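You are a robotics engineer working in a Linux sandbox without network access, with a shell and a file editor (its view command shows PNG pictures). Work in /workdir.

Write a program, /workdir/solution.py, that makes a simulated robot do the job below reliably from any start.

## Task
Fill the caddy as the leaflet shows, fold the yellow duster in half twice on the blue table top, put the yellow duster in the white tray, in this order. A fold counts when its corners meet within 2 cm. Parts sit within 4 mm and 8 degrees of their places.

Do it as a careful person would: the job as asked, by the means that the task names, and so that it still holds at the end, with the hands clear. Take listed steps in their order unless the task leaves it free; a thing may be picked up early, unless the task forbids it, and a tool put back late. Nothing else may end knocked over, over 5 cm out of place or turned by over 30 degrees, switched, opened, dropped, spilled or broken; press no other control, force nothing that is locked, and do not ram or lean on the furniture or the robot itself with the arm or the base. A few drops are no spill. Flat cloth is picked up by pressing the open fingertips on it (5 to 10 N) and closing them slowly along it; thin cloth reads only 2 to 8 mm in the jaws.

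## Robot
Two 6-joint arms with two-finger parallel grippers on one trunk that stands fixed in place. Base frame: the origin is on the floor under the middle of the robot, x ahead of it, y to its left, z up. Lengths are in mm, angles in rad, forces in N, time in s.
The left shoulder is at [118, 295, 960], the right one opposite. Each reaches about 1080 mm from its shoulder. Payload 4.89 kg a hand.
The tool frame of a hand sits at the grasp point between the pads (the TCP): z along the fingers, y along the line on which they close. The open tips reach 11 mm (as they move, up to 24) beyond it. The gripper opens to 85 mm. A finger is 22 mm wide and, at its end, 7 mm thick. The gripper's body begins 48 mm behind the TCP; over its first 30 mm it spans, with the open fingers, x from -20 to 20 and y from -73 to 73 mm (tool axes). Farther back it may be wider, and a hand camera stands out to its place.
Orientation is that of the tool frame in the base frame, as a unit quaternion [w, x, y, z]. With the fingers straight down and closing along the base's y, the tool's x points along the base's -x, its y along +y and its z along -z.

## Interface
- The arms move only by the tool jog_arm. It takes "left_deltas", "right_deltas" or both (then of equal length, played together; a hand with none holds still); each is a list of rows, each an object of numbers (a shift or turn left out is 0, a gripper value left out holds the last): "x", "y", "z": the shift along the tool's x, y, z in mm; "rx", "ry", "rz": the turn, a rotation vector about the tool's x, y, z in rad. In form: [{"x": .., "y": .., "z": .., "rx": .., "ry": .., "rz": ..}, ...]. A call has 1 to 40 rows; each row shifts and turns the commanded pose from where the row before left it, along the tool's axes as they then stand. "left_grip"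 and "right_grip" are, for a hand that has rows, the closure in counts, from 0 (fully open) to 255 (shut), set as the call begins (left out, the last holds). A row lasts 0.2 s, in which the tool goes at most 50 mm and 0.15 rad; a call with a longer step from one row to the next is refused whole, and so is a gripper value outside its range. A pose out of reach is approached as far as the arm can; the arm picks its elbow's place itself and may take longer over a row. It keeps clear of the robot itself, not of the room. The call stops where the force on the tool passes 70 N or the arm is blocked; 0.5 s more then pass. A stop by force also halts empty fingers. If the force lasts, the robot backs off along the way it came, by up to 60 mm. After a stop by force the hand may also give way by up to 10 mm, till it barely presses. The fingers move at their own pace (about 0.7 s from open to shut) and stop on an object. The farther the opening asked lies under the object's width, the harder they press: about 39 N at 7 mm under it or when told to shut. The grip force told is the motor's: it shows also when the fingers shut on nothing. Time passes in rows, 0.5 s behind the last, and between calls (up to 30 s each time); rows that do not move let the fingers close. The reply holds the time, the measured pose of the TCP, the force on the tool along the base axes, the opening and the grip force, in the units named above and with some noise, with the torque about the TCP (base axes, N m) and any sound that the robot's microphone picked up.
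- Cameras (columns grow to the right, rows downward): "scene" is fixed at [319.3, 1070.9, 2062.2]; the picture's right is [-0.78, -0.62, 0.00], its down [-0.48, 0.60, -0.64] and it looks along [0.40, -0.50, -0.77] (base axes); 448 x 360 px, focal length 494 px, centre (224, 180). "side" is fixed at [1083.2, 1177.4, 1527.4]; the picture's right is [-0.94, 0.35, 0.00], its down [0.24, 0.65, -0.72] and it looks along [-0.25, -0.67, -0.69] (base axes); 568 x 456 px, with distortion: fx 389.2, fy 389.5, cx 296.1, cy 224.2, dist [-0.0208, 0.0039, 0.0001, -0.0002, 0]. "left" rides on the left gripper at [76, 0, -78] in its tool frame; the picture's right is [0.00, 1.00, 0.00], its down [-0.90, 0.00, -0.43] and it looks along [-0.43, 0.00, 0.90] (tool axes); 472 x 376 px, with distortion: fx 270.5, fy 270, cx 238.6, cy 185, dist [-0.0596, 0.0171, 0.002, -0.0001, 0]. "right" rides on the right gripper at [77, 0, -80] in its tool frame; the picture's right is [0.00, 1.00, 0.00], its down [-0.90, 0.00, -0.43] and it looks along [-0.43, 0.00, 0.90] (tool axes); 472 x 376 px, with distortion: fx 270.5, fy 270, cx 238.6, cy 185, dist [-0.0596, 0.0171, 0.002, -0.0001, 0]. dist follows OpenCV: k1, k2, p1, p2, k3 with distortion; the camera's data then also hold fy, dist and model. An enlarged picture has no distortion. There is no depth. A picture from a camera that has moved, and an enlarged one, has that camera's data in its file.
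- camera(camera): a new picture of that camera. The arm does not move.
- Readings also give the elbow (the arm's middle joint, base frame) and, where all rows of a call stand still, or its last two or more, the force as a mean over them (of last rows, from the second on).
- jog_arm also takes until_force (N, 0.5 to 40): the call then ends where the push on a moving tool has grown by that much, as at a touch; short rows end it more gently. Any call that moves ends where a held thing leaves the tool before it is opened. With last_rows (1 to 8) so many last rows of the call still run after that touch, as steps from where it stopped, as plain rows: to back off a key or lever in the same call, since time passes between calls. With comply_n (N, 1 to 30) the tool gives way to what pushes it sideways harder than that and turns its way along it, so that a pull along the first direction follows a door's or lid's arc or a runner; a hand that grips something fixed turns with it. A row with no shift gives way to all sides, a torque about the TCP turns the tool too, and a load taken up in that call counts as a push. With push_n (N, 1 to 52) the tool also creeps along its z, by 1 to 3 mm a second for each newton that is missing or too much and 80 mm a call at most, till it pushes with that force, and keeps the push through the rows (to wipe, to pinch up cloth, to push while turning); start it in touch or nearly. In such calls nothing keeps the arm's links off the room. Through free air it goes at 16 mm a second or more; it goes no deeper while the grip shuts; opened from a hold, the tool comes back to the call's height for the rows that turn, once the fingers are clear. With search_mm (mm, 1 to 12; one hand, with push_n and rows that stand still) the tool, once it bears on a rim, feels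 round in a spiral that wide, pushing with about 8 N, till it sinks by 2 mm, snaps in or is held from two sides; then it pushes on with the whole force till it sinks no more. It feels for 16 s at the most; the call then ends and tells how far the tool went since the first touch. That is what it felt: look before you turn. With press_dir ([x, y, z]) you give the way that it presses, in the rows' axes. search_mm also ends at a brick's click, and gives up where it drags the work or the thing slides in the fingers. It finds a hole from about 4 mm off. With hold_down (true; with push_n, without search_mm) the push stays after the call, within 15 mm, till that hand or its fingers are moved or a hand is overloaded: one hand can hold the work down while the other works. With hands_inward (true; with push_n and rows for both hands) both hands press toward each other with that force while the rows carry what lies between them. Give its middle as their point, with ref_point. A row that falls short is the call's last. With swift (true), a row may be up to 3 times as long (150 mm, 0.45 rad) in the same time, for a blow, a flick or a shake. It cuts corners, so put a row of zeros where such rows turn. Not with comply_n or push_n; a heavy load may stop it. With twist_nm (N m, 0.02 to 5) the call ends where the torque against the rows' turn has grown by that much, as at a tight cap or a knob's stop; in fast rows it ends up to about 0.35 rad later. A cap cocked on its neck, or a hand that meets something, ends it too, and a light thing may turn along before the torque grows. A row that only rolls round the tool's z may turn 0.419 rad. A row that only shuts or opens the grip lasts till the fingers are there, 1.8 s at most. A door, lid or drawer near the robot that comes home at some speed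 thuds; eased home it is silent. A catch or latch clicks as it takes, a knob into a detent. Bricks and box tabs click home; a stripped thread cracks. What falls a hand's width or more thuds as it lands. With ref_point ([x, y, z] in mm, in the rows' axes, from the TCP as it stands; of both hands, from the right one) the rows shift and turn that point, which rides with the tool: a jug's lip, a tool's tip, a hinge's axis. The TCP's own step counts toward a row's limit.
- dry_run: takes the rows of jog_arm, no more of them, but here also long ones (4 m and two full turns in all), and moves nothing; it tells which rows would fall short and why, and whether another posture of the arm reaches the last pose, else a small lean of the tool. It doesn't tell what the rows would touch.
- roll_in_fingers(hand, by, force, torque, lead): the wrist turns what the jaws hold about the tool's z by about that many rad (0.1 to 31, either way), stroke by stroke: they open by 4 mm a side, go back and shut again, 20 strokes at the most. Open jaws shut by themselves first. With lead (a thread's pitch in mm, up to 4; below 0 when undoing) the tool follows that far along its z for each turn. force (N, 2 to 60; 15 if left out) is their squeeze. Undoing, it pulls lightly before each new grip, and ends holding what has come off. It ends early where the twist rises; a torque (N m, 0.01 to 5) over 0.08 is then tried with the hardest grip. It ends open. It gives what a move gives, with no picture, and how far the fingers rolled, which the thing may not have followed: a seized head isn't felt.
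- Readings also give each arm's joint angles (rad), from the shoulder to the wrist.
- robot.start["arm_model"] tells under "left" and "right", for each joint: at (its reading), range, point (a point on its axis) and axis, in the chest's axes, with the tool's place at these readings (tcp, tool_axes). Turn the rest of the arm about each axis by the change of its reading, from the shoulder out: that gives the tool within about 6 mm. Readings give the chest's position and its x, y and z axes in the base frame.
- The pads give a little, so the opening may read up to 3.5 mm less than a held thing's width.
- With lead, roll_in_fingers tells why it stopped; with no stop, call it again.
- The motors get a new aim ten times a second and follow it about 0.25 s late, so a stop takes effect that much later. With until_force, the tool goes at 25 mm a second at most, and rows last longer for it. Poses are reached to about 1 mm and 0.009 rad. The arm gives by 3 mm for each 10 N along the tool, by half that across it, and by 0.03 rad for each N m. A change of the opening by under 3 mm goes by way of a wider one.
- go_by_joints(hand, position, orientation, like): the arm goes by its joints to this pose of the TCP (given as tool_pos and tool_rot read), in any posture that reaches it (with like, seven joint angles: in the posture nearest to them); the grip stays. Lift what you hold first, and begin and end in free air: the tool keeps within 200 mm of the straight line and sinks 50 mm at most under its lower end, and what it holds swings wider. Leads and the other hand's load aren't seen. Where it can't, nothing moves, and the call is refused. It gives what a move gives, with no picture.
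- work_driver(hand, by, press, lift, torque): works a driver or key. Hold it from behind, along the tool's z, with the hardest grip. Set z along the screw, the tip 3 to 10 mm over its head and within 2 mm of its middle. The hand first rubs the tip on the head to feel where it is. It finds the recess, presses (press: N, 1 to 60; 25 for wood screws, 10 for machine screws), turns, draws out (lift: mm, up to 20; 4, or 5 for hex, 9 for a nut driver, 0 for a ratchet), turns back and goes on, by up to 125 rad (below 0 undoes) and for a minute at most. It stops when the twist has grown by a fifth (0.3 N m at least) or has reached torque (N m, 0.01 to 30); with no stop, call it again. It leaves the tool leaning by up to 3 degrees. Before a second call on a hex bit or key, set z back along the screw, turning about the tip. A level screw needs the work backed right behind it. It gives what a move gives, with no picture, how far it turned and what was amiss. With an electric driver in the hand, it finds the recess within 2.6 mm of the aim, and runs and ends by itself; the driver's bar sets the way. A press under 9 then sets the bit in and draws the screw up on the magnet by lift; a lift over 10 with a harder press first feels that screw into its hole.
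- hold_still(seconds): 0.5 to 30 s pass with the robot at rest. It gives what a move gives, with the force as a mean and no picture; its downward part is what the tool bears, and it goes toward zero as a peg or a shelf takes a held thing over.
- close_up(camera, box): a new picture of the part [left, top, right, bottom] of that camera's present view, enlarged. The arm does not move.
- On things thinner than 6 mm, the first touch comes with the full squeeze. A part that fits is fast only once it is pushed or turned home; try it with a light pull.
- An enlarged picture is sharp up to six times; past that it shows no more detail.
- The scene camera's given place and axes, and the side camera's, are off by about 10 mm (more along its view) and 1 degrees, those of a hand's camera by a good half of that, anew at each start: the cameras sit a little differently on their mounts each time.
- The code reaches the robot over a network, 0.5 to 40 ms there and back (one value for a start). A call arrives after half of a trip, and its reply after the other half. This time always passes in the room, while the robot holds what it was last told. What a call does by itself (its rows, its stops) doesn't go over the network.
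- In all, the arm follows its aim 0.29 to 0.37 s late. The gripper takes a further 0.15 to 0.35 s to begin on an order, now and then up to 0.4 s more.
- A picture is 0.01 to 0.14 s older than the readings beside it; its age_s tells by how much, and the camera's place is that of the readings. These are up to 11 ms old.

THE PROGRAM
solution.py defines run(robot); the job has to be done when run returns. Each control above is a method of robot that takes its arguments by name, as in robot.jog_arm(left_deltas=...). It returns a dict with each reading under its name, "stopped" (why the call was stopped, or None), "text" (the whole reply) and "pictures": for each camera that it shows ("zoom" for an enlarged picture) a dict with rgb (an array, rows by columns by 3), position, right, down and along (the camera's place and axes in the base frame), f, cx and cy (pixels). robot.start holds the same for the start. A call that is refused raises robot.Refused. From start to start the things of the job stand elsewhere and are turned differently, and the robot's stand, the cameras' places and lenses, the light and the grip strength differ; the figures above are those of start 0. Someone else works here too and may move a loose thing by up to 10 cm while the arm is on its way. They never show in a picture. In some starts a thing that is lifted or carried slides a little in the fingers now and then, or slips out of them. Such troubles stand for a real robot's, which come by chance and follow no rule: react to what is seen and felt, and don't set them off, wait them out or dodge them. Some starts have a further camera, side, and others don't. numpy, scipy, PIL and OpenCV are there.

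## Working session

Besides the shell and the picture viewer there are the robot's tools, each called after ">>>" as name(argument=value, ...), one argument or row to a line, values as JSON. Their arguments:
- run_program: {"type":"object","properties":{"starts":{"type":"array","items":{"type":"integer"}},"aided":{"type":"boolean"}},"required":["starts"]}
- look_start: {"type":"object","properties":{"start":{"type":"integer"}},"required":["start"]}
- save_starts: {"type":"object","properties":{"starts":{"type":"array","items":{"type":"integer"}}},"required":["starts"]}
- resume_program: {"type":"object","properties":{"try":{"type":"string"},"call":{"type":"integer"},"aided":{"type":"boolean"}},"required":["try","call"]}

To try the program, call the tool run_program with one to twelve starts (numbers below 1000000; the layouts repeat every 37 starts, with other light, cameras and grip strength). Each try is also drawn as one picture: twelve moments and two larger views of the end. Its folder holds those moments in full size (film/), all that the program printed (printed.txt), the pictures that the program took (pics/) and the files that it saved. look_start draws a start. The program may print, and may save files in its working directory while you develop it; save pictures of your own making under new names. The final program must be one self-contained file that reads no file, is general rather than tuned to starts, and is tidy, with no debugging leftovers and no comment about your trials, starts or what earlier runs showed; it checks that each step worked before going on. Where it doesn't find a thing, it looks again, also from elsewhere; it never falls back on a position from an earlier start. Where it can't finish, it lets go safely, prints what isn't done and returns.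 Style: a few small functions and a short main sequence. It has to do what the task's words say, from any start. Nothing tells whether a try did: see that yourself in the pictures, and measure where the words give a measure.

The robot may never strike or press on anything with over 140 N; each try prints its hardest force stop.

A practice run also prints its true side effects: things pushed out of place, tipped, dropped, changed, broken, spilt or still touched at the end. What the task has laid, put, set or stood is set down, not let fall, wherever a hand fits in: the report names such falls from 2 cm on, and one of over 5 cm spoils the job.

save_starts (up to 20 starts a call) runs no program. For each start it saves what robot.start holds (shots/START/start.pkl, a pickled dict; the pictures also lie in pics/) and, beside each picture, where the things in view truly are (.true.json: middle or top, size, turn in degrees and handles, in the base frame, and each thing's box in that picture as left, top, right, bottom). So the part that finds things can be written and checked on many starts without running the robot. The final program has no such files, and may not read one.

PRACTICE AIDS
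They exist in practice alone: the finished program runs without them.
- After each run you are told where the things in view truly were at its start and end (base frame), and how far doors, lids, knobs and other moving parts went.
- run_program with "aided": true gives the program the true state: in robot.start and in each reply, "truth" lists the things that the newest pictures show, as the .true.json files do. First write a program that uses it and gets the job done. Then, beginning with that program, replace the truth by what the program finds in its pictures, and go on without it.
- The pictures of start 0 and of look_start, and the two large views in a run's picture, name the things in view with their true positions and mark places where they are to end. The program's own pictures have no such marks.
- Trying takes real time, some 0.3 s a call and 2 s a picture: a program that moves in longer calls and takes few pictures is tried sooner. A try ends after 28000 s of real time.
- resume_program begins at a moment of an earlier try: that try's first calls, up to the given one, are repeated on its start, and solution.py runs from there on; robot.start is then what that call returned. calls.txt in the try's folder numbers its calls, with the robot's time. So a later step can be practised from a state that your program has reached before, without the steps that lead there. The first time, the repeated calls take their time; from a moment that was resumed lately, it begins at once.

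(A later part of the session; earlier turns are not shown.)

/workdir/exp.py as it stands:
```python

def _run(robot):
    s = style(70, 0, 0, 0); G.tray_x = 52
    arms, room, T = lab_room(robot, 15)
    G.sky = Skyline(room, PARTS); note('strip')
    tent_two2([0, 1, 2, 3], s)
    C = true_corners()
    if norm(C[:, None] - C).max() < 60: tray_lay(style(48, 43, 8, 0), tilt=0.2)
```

```bash
cd /workdir; wc -l src/*.py lab.py dev.py exp.py keep/*
```

```text
    97 src/10_geom.py
   161 src/20_arm.py
   113 src/30_view.py
   158 src/40_shapes.py
   156 src/50_room.py
   100 src/60_parts.py
   141 src/70_plan.py
   138 src/75_look.py
   159 src/80_caddy.py
   122 src/85_hands.py
    10 src/99_main.py
    84 src/base.py
    99 src/kin0.py
   214 lab.py
    72 dev.py
     8 exp.py
   160 keep/90_duster_old.py
  1992 total
```

```bash
cd /workdir; cat src/10_geom.py src/20_arm.py src/30_view.py src/40_shapes.py
```

```text
"""Fill the track care caddy, fold the yellow duster twice and lay it in the white tray.

Lengths are in mm. A pose is a 4 x 4 matrix; most helpers also take stacks of poses.
"""
import copy
from types import SimpleNamespace

import cv2
import numpy as np
from scipy import linalg, ndimage
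from scipy.spatial import cKDTree
from scipy.spatial.transform import Rotation

X, Y, Z = np.eye(3)


class Trouble(Exception):
    """A step did not work out."""


# ---------------------------------------------------------------- geometry

def norm(v):
    return np.linalg.norm(v, axis=-1)


def unit(v):
    return np.asarray(v, float) / np.maximum(norm(v), 1e-9)[..., None]


def dot(a, b):
    return np.sum(a * b, axis=-1)


def pose(shift=(0, 0, 0), turn=(0, 0, 0)):
    """The pose with this position and this rotation vector."""
    shift, turn = np.broadcast_arrays(np.asarray(shift, float), np.asarray(turn, float))
    T = np.zeros(shift.shape[:-1] + (4, 4))
    T[..., :3, :3] = Rotation.from_rotvec(turn.reshape(-1, 3).copy()).as_matrix().reshape(shift.shape + (3,))
    T[..., :3, 3], T[..., 3, 3] = shift, 1
    return T


def frame(origin, x, z):
    """The pose at origin with this z axis, and its x axis as near to x as can be."""
    origin, x, z = np.broadcast_arrays(origin, x, unit(z))
    y = unit(np.cross(z, x))
    T = pose(origin)
    T[..., :3, :3] = np.stack([np.cross(y, z), y, z], axis=-1)
    return T


def at(T):
    return T[..., :3, 3]


def axis(T, k):
    return T[..., :3, k]


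def carry(T, points):
    """Points (n x 3) given in T, expressed in T's parent frame."""
    return np.asarray(points, float) @ np.swapaxes(T[..., :3, :3], -1, -2) + at(T)[..., None, :]


def local(T, points):
    """Points given in T's parent frame, expressed in T."""
    return (points - at(T)) @ T[:3, :3]


def shifted(T, by):
    return pose(by) @ T


def step_between(A, B):
    """Shift and rotation vector that take pose A to pose B, in A's axes."""
    D = np.linalg.inv(A) @ B
    return np.r_[at(D), Rotation.from_matrix(D[:3, :3]).as_rotvec()]


def heading(angle):
    return np.stack([np.cos(angle), np.sin(angle), 0 * angle], axis=-1)


def bearing(v):
    return np.arctan2(v[..., 1], v[..., 0])


def level(v):
    return unit(v * [1, 1, 0])


def grid(*ranges):
    """All combinations of the ranges' values, one per row."""
    return np.stack(np.meshgrid(*ranges, indexing="ij"), axis=-1).reshape(-1, len(ranges)).astype(float)


# ---------------------------------------------------------------- arms

UPPER_ARM, FOREARM, WRIST_OFFSET, WRIST_LINK, TOOL_LENGTH = 425, 392, 134, 100, 242
REACH = 803
MOST_ROLL = 2.95
FULLY_OPEN = 85


def finger_tip(opening):
    """How far the fingers reach beyond the TCP."""
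    return 24 - 13 * (opening / FULLY_OPEN) ** 2.7


def finger_points(opening):
    """Points on the skin of the two fingers and their links (2 x n x 3), in the tool frame."""
    tip, pad = finger_tip(opening), opening / 2
    cuts = np.array([(tip, pad, pad + 7, 11), (tip - 7, pad, pad + 13, 11), (tip - 37, pad, pad + 17, 11),
                     (tip - 47, 0.8 * pad + 2, pad + 31, 19), (-48, 0, 52 + 0.5 * pad, 20), (-90, 0, 63 + 0.2 * pad, 20)])
    cuts = np.concatenate([np.linspace(a, b, n) for a, b, n in zip(cuts, cuts[1:], (2, 5, 3, 4, 4))])
    across, along = np.array([(a, b) for a, b in grid([-1, -0.5, 0, 0.5, 1], [0, 0.33, 0.67, 1]) if abs(a) == 1 or b % 1 == 0]).T
    z, inner, outer, half = cuts.T[..., None]
    finger = np.stack(np.broadcast_arrays(half * across, inner + along * (outer - inner), z), axis=-1).reshape(-1, 3)
    return np.array([finger, finger * [1, -1, 1]])


HAND_BODY = np.concatenate([
    grid(np.linspace(66, 98, 3), [-14, 0, 14], [-118, -100, -80]),
    grid([-54, -36, 40], [-17, 0, 17], [-124, -103, -82]),
    [np.r_[40 * heading(a)[:2], z] for a, z in grid(np.arange(12) * np.pi / 6, np.arange(-230, -90, 19))]])


class Arm:
    """One arm: its latest readings, its kinematics and its hand camera."""

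    def __init__(self, robot, name, readings):
        self.robot, self.name, self.readings = robot, name, readings
        self.side = 1 if name == "left" else -1
        self.shoulder = np.array(robot.start["arm_model"][name]["point"][0]) + robot.start["chest position"]
        self.lens = lens = robot.start["pictures"][name]
        self.camera_in_tool = np.linalg.inv(self.pose) @ frame(lens["position"], lens["right"], lens["along"])
        self.mount_error, self.balance = np.eye(4), None

    @property
    def pose(self):
        return pose(self.readings[self.name + "_tool_pos"],
                    Rotation.from_quat(np.roll(self.readings[self.name + "_tool_rot"], -1)).as_rotvec())

    @property
    def opening(self):
        return self.readings[self.name + "_grip_width"]

    @property
    def holds(self):
        return self.readings[self.name + "_gripper_force"] > 10 and self.opening > 0.3

    @property
    def force(self):
        return np.array(self.readings[self.name + "_ft_force"])

    def wrist(self, tcp, z):
        """Normal of the arm's plane, direction of the last wrist link, and that link's inner end."""
        centre = tcp - TOOL_LENGTH * z - self.shoulder
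        swing = bearing(centre) + self.side * np.arcsin(np.minimum(1, WRIST_OFFSET / norm(centre[..., :2])))
        normal = heading(swing + np.pi / 2)
        link = unit(np.cross(z, normal))
        return normal, link, centre - WRIST_LINK * link + self.side * WRIST_OFFSET * normal

    def roll(self, T):
        _, link, _ = self.wrist(at(T), axis(T, 2))
        return np.arctan2(dot(axis(T, 2), np.cross(link, axis(T, 0))), -dot(link, axis(T, 0)))

    def rolled(self, tcp, z, roll):
        """The tool pose with this position, finger direction and angle of the last joint."""
        _, link, _ = self.wrist(tcp, z)
        return frame(tcp, np.sin(roll)[..., None] * np.cross(z, link) - np.cos(roll)[..., None] * link, z)

    def reaches(self, T):
        normal, _, inner = self.wrist(at(T), axis(T, 2))
        outward = dot(inner, np.cross(normal, Z))
        return (norm(inner) < REACH) & (outward > 120) & (np.abs(self.roll(T)) < MOST_ROLL)

    def links(self, T):
        """Centres of balls of about 50 mm radius that fill the wrist and the forearm."""
        normal, link, inner = self.wrist(at(T), axis(T, 2))
        span = np.minimum(norm(inner), UPPER_ARM + FOREARM - 1)[..., None]
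        ahead = (UPPER_ARM ** 2 - FOREARM ** 2 + span ** 2) / (2 * span)
        elbow = ahead * unit(inner) + np.sqrt(UPPER_ARM ** 2 - ahead ** 2) * np.cross(unit(inner), normal)
        joint = inner - self.side * WRIST_OFFSET * normal
        balls = [joint + s * link for s in (0, 50, 100)] + [inner + self.side * s * normal for s in (-80, -35, 15)]
        balls += [inner + t * (elbow - inner) for t in np.linspace(0.12, 1, 8)]
        return np.stack(balls, axis=-2) + self.shoulder

    def between(self, A, B, count):
        """Poses from A to B on a straight line, with the last joint turning evenly within its range."""
        t = np.arange(1, count + 1) / count
        blend = lambda a, b: a + np.multiply.outer(t, b - a)
        return self.rolled(blend(at(A), at(B)), unit(blend(axis(A, 2), axis(B, 2))), blend(self.roll(A), self.roll(B)))

    def rows_needed(self, A, B, speed):
        turns = Rotation.from_matrix(np.r_[[A], self.between(A, B, 20)][:, :3, :3])
        fastest = 20 * (turns[:-1].inv() * turns[1:]).magnitude().max()
        return int(max(norm(at(B) - at(A)) / (0.2 * speed), fastest / 0.135)) + 1

    def within_reach(self, T):
        """The pose, drawn toward the shoulder as far as it takes to reach it."""
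        poses = shifted(T, np.outer(np.arange(0, 200, 5), level(self.shoulder - at(T))))
        return poses[np.argmax(self.reaches(poses))]

    def go(self, *path, **options):
        return move({self: path}, **options)

    def settle_at(self, T, **options):
        """Go to T and trim away what is left of the error."""
        for _ in range(3):
            self.go(T, **options)
            error = step_between(self.pose, T)
            if norm(error[:3]) < 0.6 and norm(error[3:]) < 0.007:
                break

    def grip(self, opening, **options):
        jog({self: [np.zeros(6)] * options.pop("rows", 1)}, opening=opening, **options)


def jog(rows, opening=None, **options):
    """Play rows of steps on one or both arms. True if the call ended at a touch that was asked for."""
    first = next(iter(rows))
    for start in range(0, len(rows[first]), 40):
        call = dict(options)
        for arm, steps in rows.items():
            call[arm.name + "_deltas"] = [dict(zip(("x", "y", "z", "rx", "ry", "rz"), map(float, step)))
                                          for step in steps[start:start + 40]]
            if opening is not None and start == 0:
                call[arm.name + "_grip"] = int(np.clip(255 - 3 * opening, 0, 255))
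        try:
            first.readings.update(first.robot.jog_arm(**call))
        except first.robot.Refused as refusal:
            raise Trouble(f"a move was refused: {refusal}")
        stop = first.readings["stopped"]
        if stop and "as much as was asked" not in stop and ("search_mm" not in options or "left the tool" in stop):
            raise Trouble(f"a move {stop}")
        if stop:
            return True
    return False


def move(paths, speed=200, **options):
    """Take one or both arms through equally many poses, in step with each other."""
    trail = {arm: [arm.pose] for arm in paths}
    for goals in zip(*paths.values()):
        count = max(arm.rows_needed(trail[arm][-1], goal, speed) for arm, goal in zip(paths, goals))
        for arm, goal in zip(paths, goals):
            trail[arm] += list(arm.between(trail[arm][-1], goal, count))
    rows = {arm: [step_between(A, B) for A, B in zip(poses, poses[1:])] for arm, poses in trail.items()}
    if "until_force" not in options:
        rows = {arm: r + [np.zeros(6)] for arm, r in rows.items()}
    touched = jog(rows, **options)
    if not touched and any(norm(at(arm.pose) - at(path[-1])) > 20 for arm, path in paths.items()):
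        raise Trouble("a move fell short")
    return touched


# ---------------------------------------------------------------- pictures

CAMERA_AT = np.array([76.5, 0, -79])
CLEAR_SIGHT = unit([-0.23, 0, 1])


TABLE_TINT = np.array([0.81, 1, 1.21])

# Ranges of hue in degrees, of saturation and of brightness
COLOURS = {
    "table": (195, 228, 0.17, 0.5, 35, 999), "wood": (27, 52, 0.25, 0.7, 70, 999), "yellow": (33, 64, 0.66, 1, 45, 999),
    "blue": (208, 245, 0.5, 1, 25, 999), "red": (-12, 12, 0.55, 1, 45, 999), "black": (-60, 300, 0, 1, 0, 52),
    "white": (-60, 300, 0, 0.2, 85, 999), "pink": (-55, -4, 0.28, 1, 40, 999), "orange": (6, 27, 0.5, 1, 40, 999),
    "brass": (26, 110, 0.12, 1, 15, 999), "bristle": (8, 65, 0.45, 1, 15, 999), "brown": (0, 34, 0.2, 1, 0, 999),
}


class View:
    """A picture without distortion, with the pose of its camera."""

    def __init__(self, picture, arm=None, in_the_way=()):
        rgb, self.f, self.centre = picture["rgb"], picture["f"], np.array([picture["cx"], picture["cy"]])
        if "dist" in picture:
            lens = lambda fy: np.array([[self.f, 0, self.centre[0]], [0, fy, self.centre[1]], [0, 0, 1]])
            rgb = cv2.undistort(rgb, lens(picture["fy"]), np.array(picture["dist"], float), None, lens(self.f))
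        self.rgb, self.size, self.arm = rgb.astype(np.float32), np.array(rgb.shape[1::-1]), arm
        self.told = frame(np.array(picture["position"]), np.array(picture["right"]), np.array(picture["along"]))
        self.clear, self.balance = np.ones(rgb.shape[:2], np.float32), None
        for ball in in_the_way:
            if local(self.camera, ball)[2] > 0:
                self.clear[self.outline(ball[None], 100 / self.pixel_size(ball))] = 0
        if arm:
            for finger in finger_points(arm.opening):
                for piece in (finger[:, 2] > -28, (finger[:, 2] < -20) & (finger[:, 2] > -45)):
                    self.clear[self.outline(carry(arm.pose, finger[piece]), self.f / 40)] = 0
        self.sort_colours()

    def sort_colours(self):
        """Take out the colour cast, as the blue table shows it, and mark the pixels of each colour."""
        rgb = cv2.GaussianBlur(self.rgb, (0, 0), 0.7)
        owner = self.arm or self
        if owner.balance is None:
            tints = rgb[(rgb[..., 1] > 60) & (self.clear > 0)]
            tints = tints[np.argsort(tints[:, 2] / (tints[:, 0] + 1))][int(0.92 * len(tints)):]
            owner.balance = TABLE_TINT / np.median(tints / tints[:, 1:2], axis=0)
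        hsv = cv2.cvtColor(rgb * owner.balance.astype(np.float32), cv2.COLOR_RGB2HSV)
        hsv[..., 0] = (hsv[..., 0] + 60) % 360 - 60
        self.shows = {name: cv2.inRange(hsv, np.float32(r[::2]), np.float32(r[1::2])) > 0 for name, r in COLOURS.items()}

    @property
    def camera(self):
        return self.told @ self.arm.mount_error if self.arm else self.told

    def project(self, points):
        lens = np.array([[self.f, 0, self.centre[0], 0], [0, self.f, self.centre[1], 0], [0, 0, 1, 0]])
        matrix = np.float32(lens @ np.linalg.inv(self.camera))
        p = matrix[:, :3] @ np.float32(points).reshape(-1, 3).T + matrix[:, 3:]
        return (p[:2] / np.maximum(p[2], 1e-3)).T.reshape(np.shape(points)[:-1] + (2,))

    def on_plane(self, pixels, height):
        """Where the pixels' rays meet the level plane at this height."""
        rays = np.insert((pixels - self.centre) / self.f, 2, 1, axis=-1) @ self.camera[:3, :3].T
        return at(self.camera) + rays * (height - at(self.camera)[2]) / rays[..., 2:]

    def pixel_size(self, point):
        return norm(point - at(self.camera)) / self.f

    def outline(self, points, margin=0):
        """The pixels within the points' convex outline, grown by a margin in pixels."""
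        mask = np.zeros(self.rgb.shape[:2], np.uint8)
        hull = cv2.convexHull(np.clip(self.project(points), -9999, 9999).round().astype(np.int32))
        cv2.fillConvexPoly(mask, hull, 1)
        return cv2.distanceTransform(1 - mask, cv2.DIST_L2, 3) <= margin

    def without(self, solids):
        """The same picture, with the outlines of these solids left out."""
        view = copy.copy(self)
        for corners in solids:
            view.clear = view.clear * ~self.outline(corners, 1)
        return view


def sample(image, pixels):
    """The image's values at fractional pixels; zero outside of it."""
    flat = np.clip(pixels, -9, 9999).reshape(-1, 2).astype(np.float32)
    padded = np.resize(flat, (len(flat) // 1024 + 1, 1024, 2))
    values = cv2.remap(np.asarray(image, np.float32), padded, None, cv2.INTER_LINEAR)
    return values.reshape((-1,) + image.shape[2:])[:len(flat)].reshape(pixels.shape[:-1] + image.shape[2:])


def snap(arm, target=None, width=None):
    """A picture from the hand camera; with a target, enlarged to about this width round it."""
    arm.readings.update(arm.robot.hold_still(seconds=0.5))
    if target is None:
        return View(arm.robot.camera(camera=arm.name)["pictures"][arm.name], arm)
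    lens = arm.lens
    camera = arm.pose @ arm.camera_in_tool @ arm.mount_error
    p, size = local(camera, target), np.array(lens["rgb"].shape[1::-1])
    middle = np.array([lens["cx"], lens["cy"]]) + lens["f"] * p[:2] / p[2]
    half = size * np.clip(lens["f"] * width / p[2] / size[1], 1 / 6, 1) / 2
    middle = np.clip(middle, half, size - half)
    box = np.clip(np.r_[middle - half, middle + half], 0, np.r_[size, size])
    return View(arm.robot.close_up(camera=arm.name, box=box.tolist())["pictures"]["zoom"], arm)


def sight_pose(eye, target, yaw):
    """The tool pose that has the camera at eye and the target clear of the fingers in its picture."""
    upright = frame(np.zeros(3), -heading(np.float64(yaw)), -Z)
    now, wanted = upright[:3, :3] @ CLEAR_SIGHT, unit(target - eye)
    swing = unit(np.cross(now, wanted)) * np.arccos(np.clip(now @ wanted, -1, 1))
    return pose(eye, swing) @ upright @ pose(-CAMERA_AT)


# ---------------------------------------------------------------- shapes and edge fitting

class Shape:
    """A round or square solid given by rings: height, half width along x (and y), colour of the wall above."""

    def __init__(self, *rings):
        self.round, self.ends_differ = len(rings[0]) == 3, len(rings) > 2
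        rings = [(rings[0][0], 0, rings[0][-1]), *rings, (rings[-1][0], 0, None)]
        self.rings = np.array([(ring[1], ring[-2], ring[0]) for ring in rings], float)
        self.half, self.height = self.rings[1, :2], self.rings[-1, 2]
        around = heading(np.arange(28) * np.pi / 14) if self.round else np.array([X + Y, Y - X, -X - Y, X - Y])
        low = self.rings[:, None] * (around + Z)
        low_next = np.roll(low, -1, axis=1)
        normals = unit(np.cross(low_next[1:] - low[:-1], low[1:] - low_next[:-1]))
        edges, faces = [], []
        for k, j in np.ndindex(normals.shape[:2]):
            a, b, c, d, colour = low[k, j], low_next[k, j], low[k + 1, j], low_next[k + 1, j], rings[k][-1]
            if k > 0 and colour != "bristle":
                edges += [(p, unit(b - a), normals[k, j], -normals[k, j]) for p in spaced(a, b, 3)]
            if a[2] < c[2] and colour != "bristle":
                other = normals[k, j - 1] if self.round else -normals[k, j]
                edges += [(p, unit(c - a), normals[k, j], other) for p in spaced(a, c, 3)]
            faces.append((a, b, c, d, normals[k, j], colour, norm(np.cross(d - a, c - b)) / 2))
        self.edge_table = [np.array(column) for column in zip(*edges)]
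        self.corners = low.reshape(-1, 3)
        a, b, c, d, normals, colours, areas = (np.array(column) for column in zip(*faces))
        spread, u, v = (np.outer([0.8192, 0.671, 0.5497], np.arange(2000)) % 1)[..., None]
        face = np.searchsorted(np.cumsum(areas), spread[:, 0] * areas.sum())
        self.skin = (1 - v) * (a[face] + u * (b - a)[face]) + v * (c[face] + u * (d - c)[face])
        self.normals, self.colours = normals[face], colours[face]

    def holds(self, p):
        """Whether the points lie inside."""
        half = [np.interp(p[..., 2], self.rings[:, 2], self.rings[:, k]) for k in (0, 1)]
        if self.round:
            return norm(p[..., :2]) < half[0] - 0.1
        return (np.abs(p[..., 0]) < half[0]) & (np.abs(p[..., 1]) < half[1])

    def edges(self, eye):
        """Points on the edges and outlines that show from eye, and the edges' directions."""
        points, tangents, one, other = self.edge_table
        sight = unit(eye - points)
        hidden = self.holds(points[:, None] + np.arange(1, 40, 2)[:, None] * sight[:, None]).any(axis=1)
        shows = (dot(one, sight) * dot(other, sight) < 0) & ~hidden
        return points[shows], tangents[shows]


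def spaced(a, b, spacing):
    """Evenly spaced points between a and b."""
    count = max(1, round(norm(b - a) / spacing))
    return a + np.outer((np.arange(count) + 0.5) / count, b - a)


def edge_gaps(view, points, tangents, reach):
    """For points on edges: the direction across the edge, the way to the picture's edge, and its strength."""
    across = unit(np.cross(points - at(view.camera), tangents))
    pixel = view.pixel_size(points.mean(axis=0))
    reach = max(reach, 2.7 * pixel)
    steps, spacing = np.linspace(-reach, reach, 33, retstep=True)
    pixels = view.project(points[:, None] + steps[:, None] * across[:, None])
    blur = max(0.7 * pixel / spacing, 0.8)
    slope = blur * norm(ndimage.gaussian_filter1d(sample(view.rgb, pixels), blur, axis=1, order=1, mode="nearest"))
    peak = np.argmax((slope * np.exp(-0.5 * (steps / reach) ** 2))[:, 1:-1], axis=1) + 1
    a, b, c = (slope[np.arange(len(points)), peak + k] for k in (-1, 0, 1))
    gaps = steps[peak] + spacing * np.clip(0.5 * (a - c) / np.minimum(a - 2 * b + c, -1e-6), -1, 1)
    strength = np.where((b >= a) & (b >= c), b ** 2 / (b ** 2 + 3 ** 2), 0)
    return across, gaps, strength, sample(view.clear, pixels).min(axis=1) > 0.9


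def edge_share(across, found):
    """The share of edges found; low if those that run in any one direction are missing."""
    mean, padding = found.sum() / max(len(found), 20), (0.02 * len(found) + 1) * np.eye(3)
    worst = linalg.eigvalsh((across.T * found) @ across + mean * padding, across.T @ across + padding)[0]
    return np.sqrt(mean * max(worst, 0))


def fit_edges(shape, T, views, reaches, freedom, axes=np.eye(3), calibrate=False, ground=None):
    """Move pose T till the shape's edges lie on the pictures' edges; returns it and the share of edges found.

    freedom scales the shifts and turns along the axes that T may take. With calibrate, the camera's mount is
    fitted too. Edges under the ground, a function of points, do not count.
    """
    scale = np.r_[freedom, calibrate * np.array([8, 8, 8, 0.02, 0.02, 0.02])]
    for reach in reaches:
        rows = []
        for view in views:
            C = view.camera
            points, tangents = shape.edges(local(T, at(C)))
            points = carry(T, points)
            across, gaps, strength, seen = edge_gaps(view, points, tangents @ T[:3, :3].T, reach)
            if ground:
                seen &= points[:, 2] > ground(points) - 2
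            rows.append(np.c_[across @ axes, np.cross(points - at(T), across) @ axes, -across @ C[:3, :3],
                              np.cross(across, points - at(C)) @ C[:3, :3], gaps, strength][seen])
        rows = np.concatenate(rows)
        slopes, gaps, strength, step = rows[:, :12] * scale, rows[:, 12], rows[:, 13], np.zeros(12)
        for softness in (0.5, 0.35, 0.25, 0.25):
            weights = strength / (1 + ((gaps - slopes @ step) / (softness * reach)) ** 2) ** 2
            step = np.linalg.solve((slopes.T * weights) @ slopes + np.eye(12), slopes.T @ (weights * gaps))
        found = strength * np.exp(-0.5 * ((gaps - slopes @ step) / max(0.5, 0.6 * views[0].pixel_size(at(T)))) ** 2)
        step *= scale
        T = pose(at(T) + axes @ step[:3], axes @ step[3:6]) @ shifted(T, -at(T))
        if calibrate:
            views[0].arm.mount_error = views[0].arm.mount_error @ pose(step[6:9], step[9:])
    return T, edge_share(rows[:, :3], found)


class Caddy:
    """The rims of the caddy's holes, about the middle of its top; x points from its front to its back."""

    half, height, depth = np.array([56, 98]), 22, 14

    def __init__(self):
        points, outward = [], []
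        for part in PARTS:
            half = part.shape.half + PLAY
            if part.shape.round:
                normals = heading(np.arange(32) * np.pi / 16)
                rim = normals * half[0]
            else:
                normals = np.repeat([X, Y, -X, -Y], 8, axis=0)
                rim = (normals + np.tile(np.linspace(-0.8, 0.8, 8), 4)[:, None] * np.cross(Z, normals)) * np.r_[half, 0]
            points.append(rim + np.r_[part.hole, 0])
            outward.append(normals)
        self.points, self.outward = np.concatenate(points), np.concatenate(outward)

    def edges(self, eye):
        return self.points, np.cross(Z, self.outward)


class Part:
    def __init__(self, name, hole, *rings):
        self.name, self.hole, self.shape = name, np.array(hole), Shape(*rings)
        self.pose, self.placed, self.leads = None, False, []


PLAY = 0.75
PARTS = [
    Part("oil bottle", (26.1, 8.1), (0, 12.5, "yellow"), (26.3, 12.7, "white"), (45, 12.7, "yellow"),
         (52.3, 6.8, "red"), (62.2, 6.8, "red"), (64, 2.4, "red"), (78.2, 1.2, "red")),
    Part("cleaner bottle", (26.1, 66.35), (0, 17, "blue"), (39.8, 17, "white"), (51.5, 17, "blue"),
         (68, 9.4, "white"), (78, 9.4, "white")),
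    Part("wheel gauge", (26.1, -76.25), (0, 10.9, 7.1, "brass"), (34, 10.9, 7.1, "brass")),
    Part("graphite tube", (26.1, -34.05), (0, 9.5, "black"), (38, 9.7, "white"), (56.8, 9.7, "black"),
         (64.6, 5.3, "black"), (74, 5.3, "black"), (76, 2.4, "black"), (90, 1.2, "black")),
    Part("grease pot", (-27.1, 66.4), (0, 19, "white"), (24, 19, "white"), (24.1, 20, "white"), (33.7, 20, "white")),
    Part("wheel brush", (-27.1, -64.15), (0, 8, 20, "orange"), (26.1, 8, 20, "orange"), (26.1, 5.5, 17.5, "bristle"),
         (36, 5.5, 17.5, "bristle")),
    Part("abrasive block", (-27.1, 4.1), (0, 10, 25, "pink"), (32, 10, 25, "pink")),
]
CADDY = Caddy()


def hole_of(caddy, part):
    """The part's pose when it sits in its hole."""
    return caddy @ pose(np.r_[part.hole, -CADDY.depth])
```

```bash
cd /workdir; cat src/50_room.py
```

```text
# ---------------------------------------------------------------- the table and the big things on it

TABLE_HEIGHT = 740
TABLE_HALF, BOARD_HALF, TRAY_HALF = np.array([305, 595]), np.array([150, 110]), np.array([110, 110])
BOARD_HEIGHT, TRAY_HEIGHT = 9, 22


class Chart:
    """Square cells on a level rectangle round a pose."""

    def __init__(self, T, half, cell):
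        self.pose, self.cell, self.count = T, cell, np.ceil(np.divide(half, cell)).astype(int)
        self.shape = tuple(2 * self.count + 1)
        self.own = grid(*(cell * np.arange(-n, n + 1) for n in self.count), [0]).reshape(self.shape + (3,))
        self.points = carry(T, self.own)

    def read(self, image, points):
        return sample(image, (local(self.pose, points)[..., :2] / self.cell + self.count)[..., ::-1])

    def share(self, views, image_of):
        """For each cell, the mean of the views' images there, and the number of views that see it."""
        total = seen = 0
        for view in views:
            pixels = view.project(self.points)
            total, seen = total + sample(image_of(view) * view.clear, pixels), seen + sample(view.clear, pixels)
        return total / np.maximum(seen, 0.01), seen

    def best_match(self, evidence, pattern, radius, yaws):
        """The pose at which a pattern, a function of points in its own frame, agrees best with the evidence."""
        patch = Chart(np.eye(4), (radius, radius), self.cell).own
        found = []
        for yaw in yaws:
            kernel = pattern(local(pose(turn=yaw * Z), patch)).astype(np.float32)
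            match = cv2.filter2D(np.float32(evidence), -1, kernel / np.abs(kernel).sum(), borderType=cv2.BORDER_CONSTANT)
            found.append((match.max(), yaw, np.unravel_index(match.argmax(), match.shape)))
        quality, yaw, cell = max(found)
        return self.pose @ pose(self.own[cell], yaw * Z), quality


def outside(points, half):
    """How far points lie outside of a rectangle round the origin; negative inside."""
    return np.max(np.abs(points[..., :2]) - half, axis=-1)


def find_rectangle(views, colour, half, chart):
    """The pose of a rectangle of this colour on the chart, and how well it matches."""
    def pattern(points):
        distance = outside(points, half) / chart.cell
        return np.interp(distance, (-0.5, 0.5, 4, 5), (1, -0.5, -0.5, 0))

    share, _ = chart.share(views, lambda view: view.shows[colour])
    return chart.best_match(share, pattern, norm(half) + 5 * chart.cell, np.radians(np.arange(-90, 90, 2)))


def locate(views, colour, half, chart):
    """The pose of a level rectangle of this colour, fitted to its edges."""
    T, match = find_rectangle(views, colour, half, chart)
    if match < 0.2:
        raise Trouble(f"no {colour} rectangle was found")
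    outline = Shape((0, *half, colour), (0.01, *half, colour))
    return fit_edges(outline, facing_away(T), views, (20, 20, 12, 6, 3), (9, 9, 0, 0, 0, 0.03))[0]


def facing_away(T):
    """The same level rectangle, with its x axis pointing away from the robot."""
    return T if axis(T, 0) @ at(T) > 0 else T @ pose(turn=np.pi * Z)


def blobs(mask):
    """The mask's connected pieces, largest first."""
    labels, _ = ndimage.label(mask)
    return (labels == k + 1 for k in np.argsort(-np.bincount(labels.ravel())[1:]))


def box(T, half, depth):
    """The corners of a box whose top is centred on T."""
    return carry(T, grid([-half[0], half[0]], [-half[1], half[1]], [0, -depth]))


def depth_in(mask):
    """For each cell of the mask, the distance in cells to the nearest cell outside of it."""
    return cv2.distanceTransform(np.uint8(mask), cv2.DIST_L2, 5)


def wide_pieces(mask, radius):
    """What is wider than twice the radius in the mask, with its corners."""
    core = depth_in(mask) > radius
    return ndimage.binary_propagation(core, mask=mask & (depth_in(~core) < 3 * radius))


def duster_pixels(view):
    yellow = ndimage.binary_fill_holes(view.shows["yellow"] & (view.clear > 0))
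    return wide_pieces(yellow, 22 / view.pixel_size(view.on_plane(view.centre, TABLE_HEIGHT)))


def find_caddy(view, table):
    """The pose of the caddy's top, told by its dark holes, and how well they match."""
    rims = cKDTree(CADDY.points)

    def pattern(points):
        distance, k = rims.query(points)
        return np.clip(dot(points - CADDY.points[k], CADDY.outward[k]) / 2, -1, 1) * (distance < 7)

    chart = Chart(shifted(table, (BOARD_HEIGHT + CADDY.height) * Z), TABLE_HALF, 2)
    red, _ = chart.share([view], lambda view: view.rgb[..., 0])
    warm, _ = chart.share([view], lambda view: view.shows["wood"] | view.shows["orange"])
    contrast = (red - ndimage.gaussian_filter(red, 6)) * (ndimage.uniform_filter(warm, 9) > 0.6)
    return chart.best_match(contrast, pattern, 110, np.radians(np.arange(-180, 180, 4)))


class Room:
    """Where the table and the big things on it are."""

    def __init__(self, table):
        self.table, self.chart, self.fine = table, Chart(table, TABLE_HALF + 100, 4), Chart(table, TABLE_HALF + 100, 1.2)
        self.board = self.caddy = self.tray = None
        self.clutter = self.duster = np.zeros(self.chart.shape, bool)

    def on(self, points, *things):
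        """Whether the points lie over one of these things."""
        halves = {"table": TABLE_HALF, "board": BOARD_HALF, "caddy": CADDY.half, "tray": TRAY_HALF}
        return np.any([outside(local(getattr(self, name), points), halves[name]) < 0 for name in things], axis=0)

    def ground(self, points):
        """The height of the table, the board or the caddy under the points."""
        heights = np.full(points.shape[:-1], at(self.table)[2])
        for name in ("board", "caddy"):
            heights[self.on(points, name)] = at(getattr(self, name))[2]
        return heights

    def map_duster(self, views):
        share, seen = self.chart.share(views, duster_pixels)
        self.duster = np.where(seen > 0.5, share > 0.6, self.duster) & self.on(self.chart.points, "table")

    def map_clutter(self, views):
        """Mark all else that hides the table top; the wall behind counts too."""
        points = self.chart.points
        hidden = self.chart.share(views, lambda view: view.shows["table"])[0] < 0.3
        hidden &= self.on(points, "table") | (self.chart.own[..., 0] > 0)
        known = ndimage.binary_dilation(self.on(points, "board", "tray") | self.duster, iterations=4)
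        self.clutter = wide_pieces(hidden & ~known, 35 / self.chart.cell)

    def weigh(self, view):
        """Note for each colour how much each pixel speaks for a part of that colour."""
        seen = view.on_plane(grid(*map(np.arange, view.size)).reshape(*view.size, 2).swapaxes(0, 1), at(self.table)[2])
        caddy = view.outline(box(self.caddy, CADDY.half, CADDY.height), 2)
        wood = view.shows["wood"] & (caddy | view.outline(box(self.board, BOARD_HALF, BOARD_HEIGHT), 2))
        free = (view.clear > 0) & ~(caddy & view.shows["brown"])
        bare = free & (outside(local(self.table, seen), TABLE_HALF) < -10)
        bare &= self.chart.read(self.clutter | self.duster, seen) == 0
        bare &= ~view.outline(box(self.tray, TRAY_HALF, TRAY_HEIGHT), 3)
        bare &= ~ndimage.binary_dilation(duster_pixels(view), iterations=2)
        bare &= np.abs(outside(local(self.board, seen), BOARD_HALF + 4)) > 6 * view.shows["black"] - 1
        against = np.where(view.shows["table"], -1, np.where(wood, -0.5, -0.2)) * bare
        view.evidence = {colour: np.float32(np.where(shows & ~wood, free if colour in ("pink", "blue") else bare, against))
                         for colour, shows in view.shows.items()}
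```

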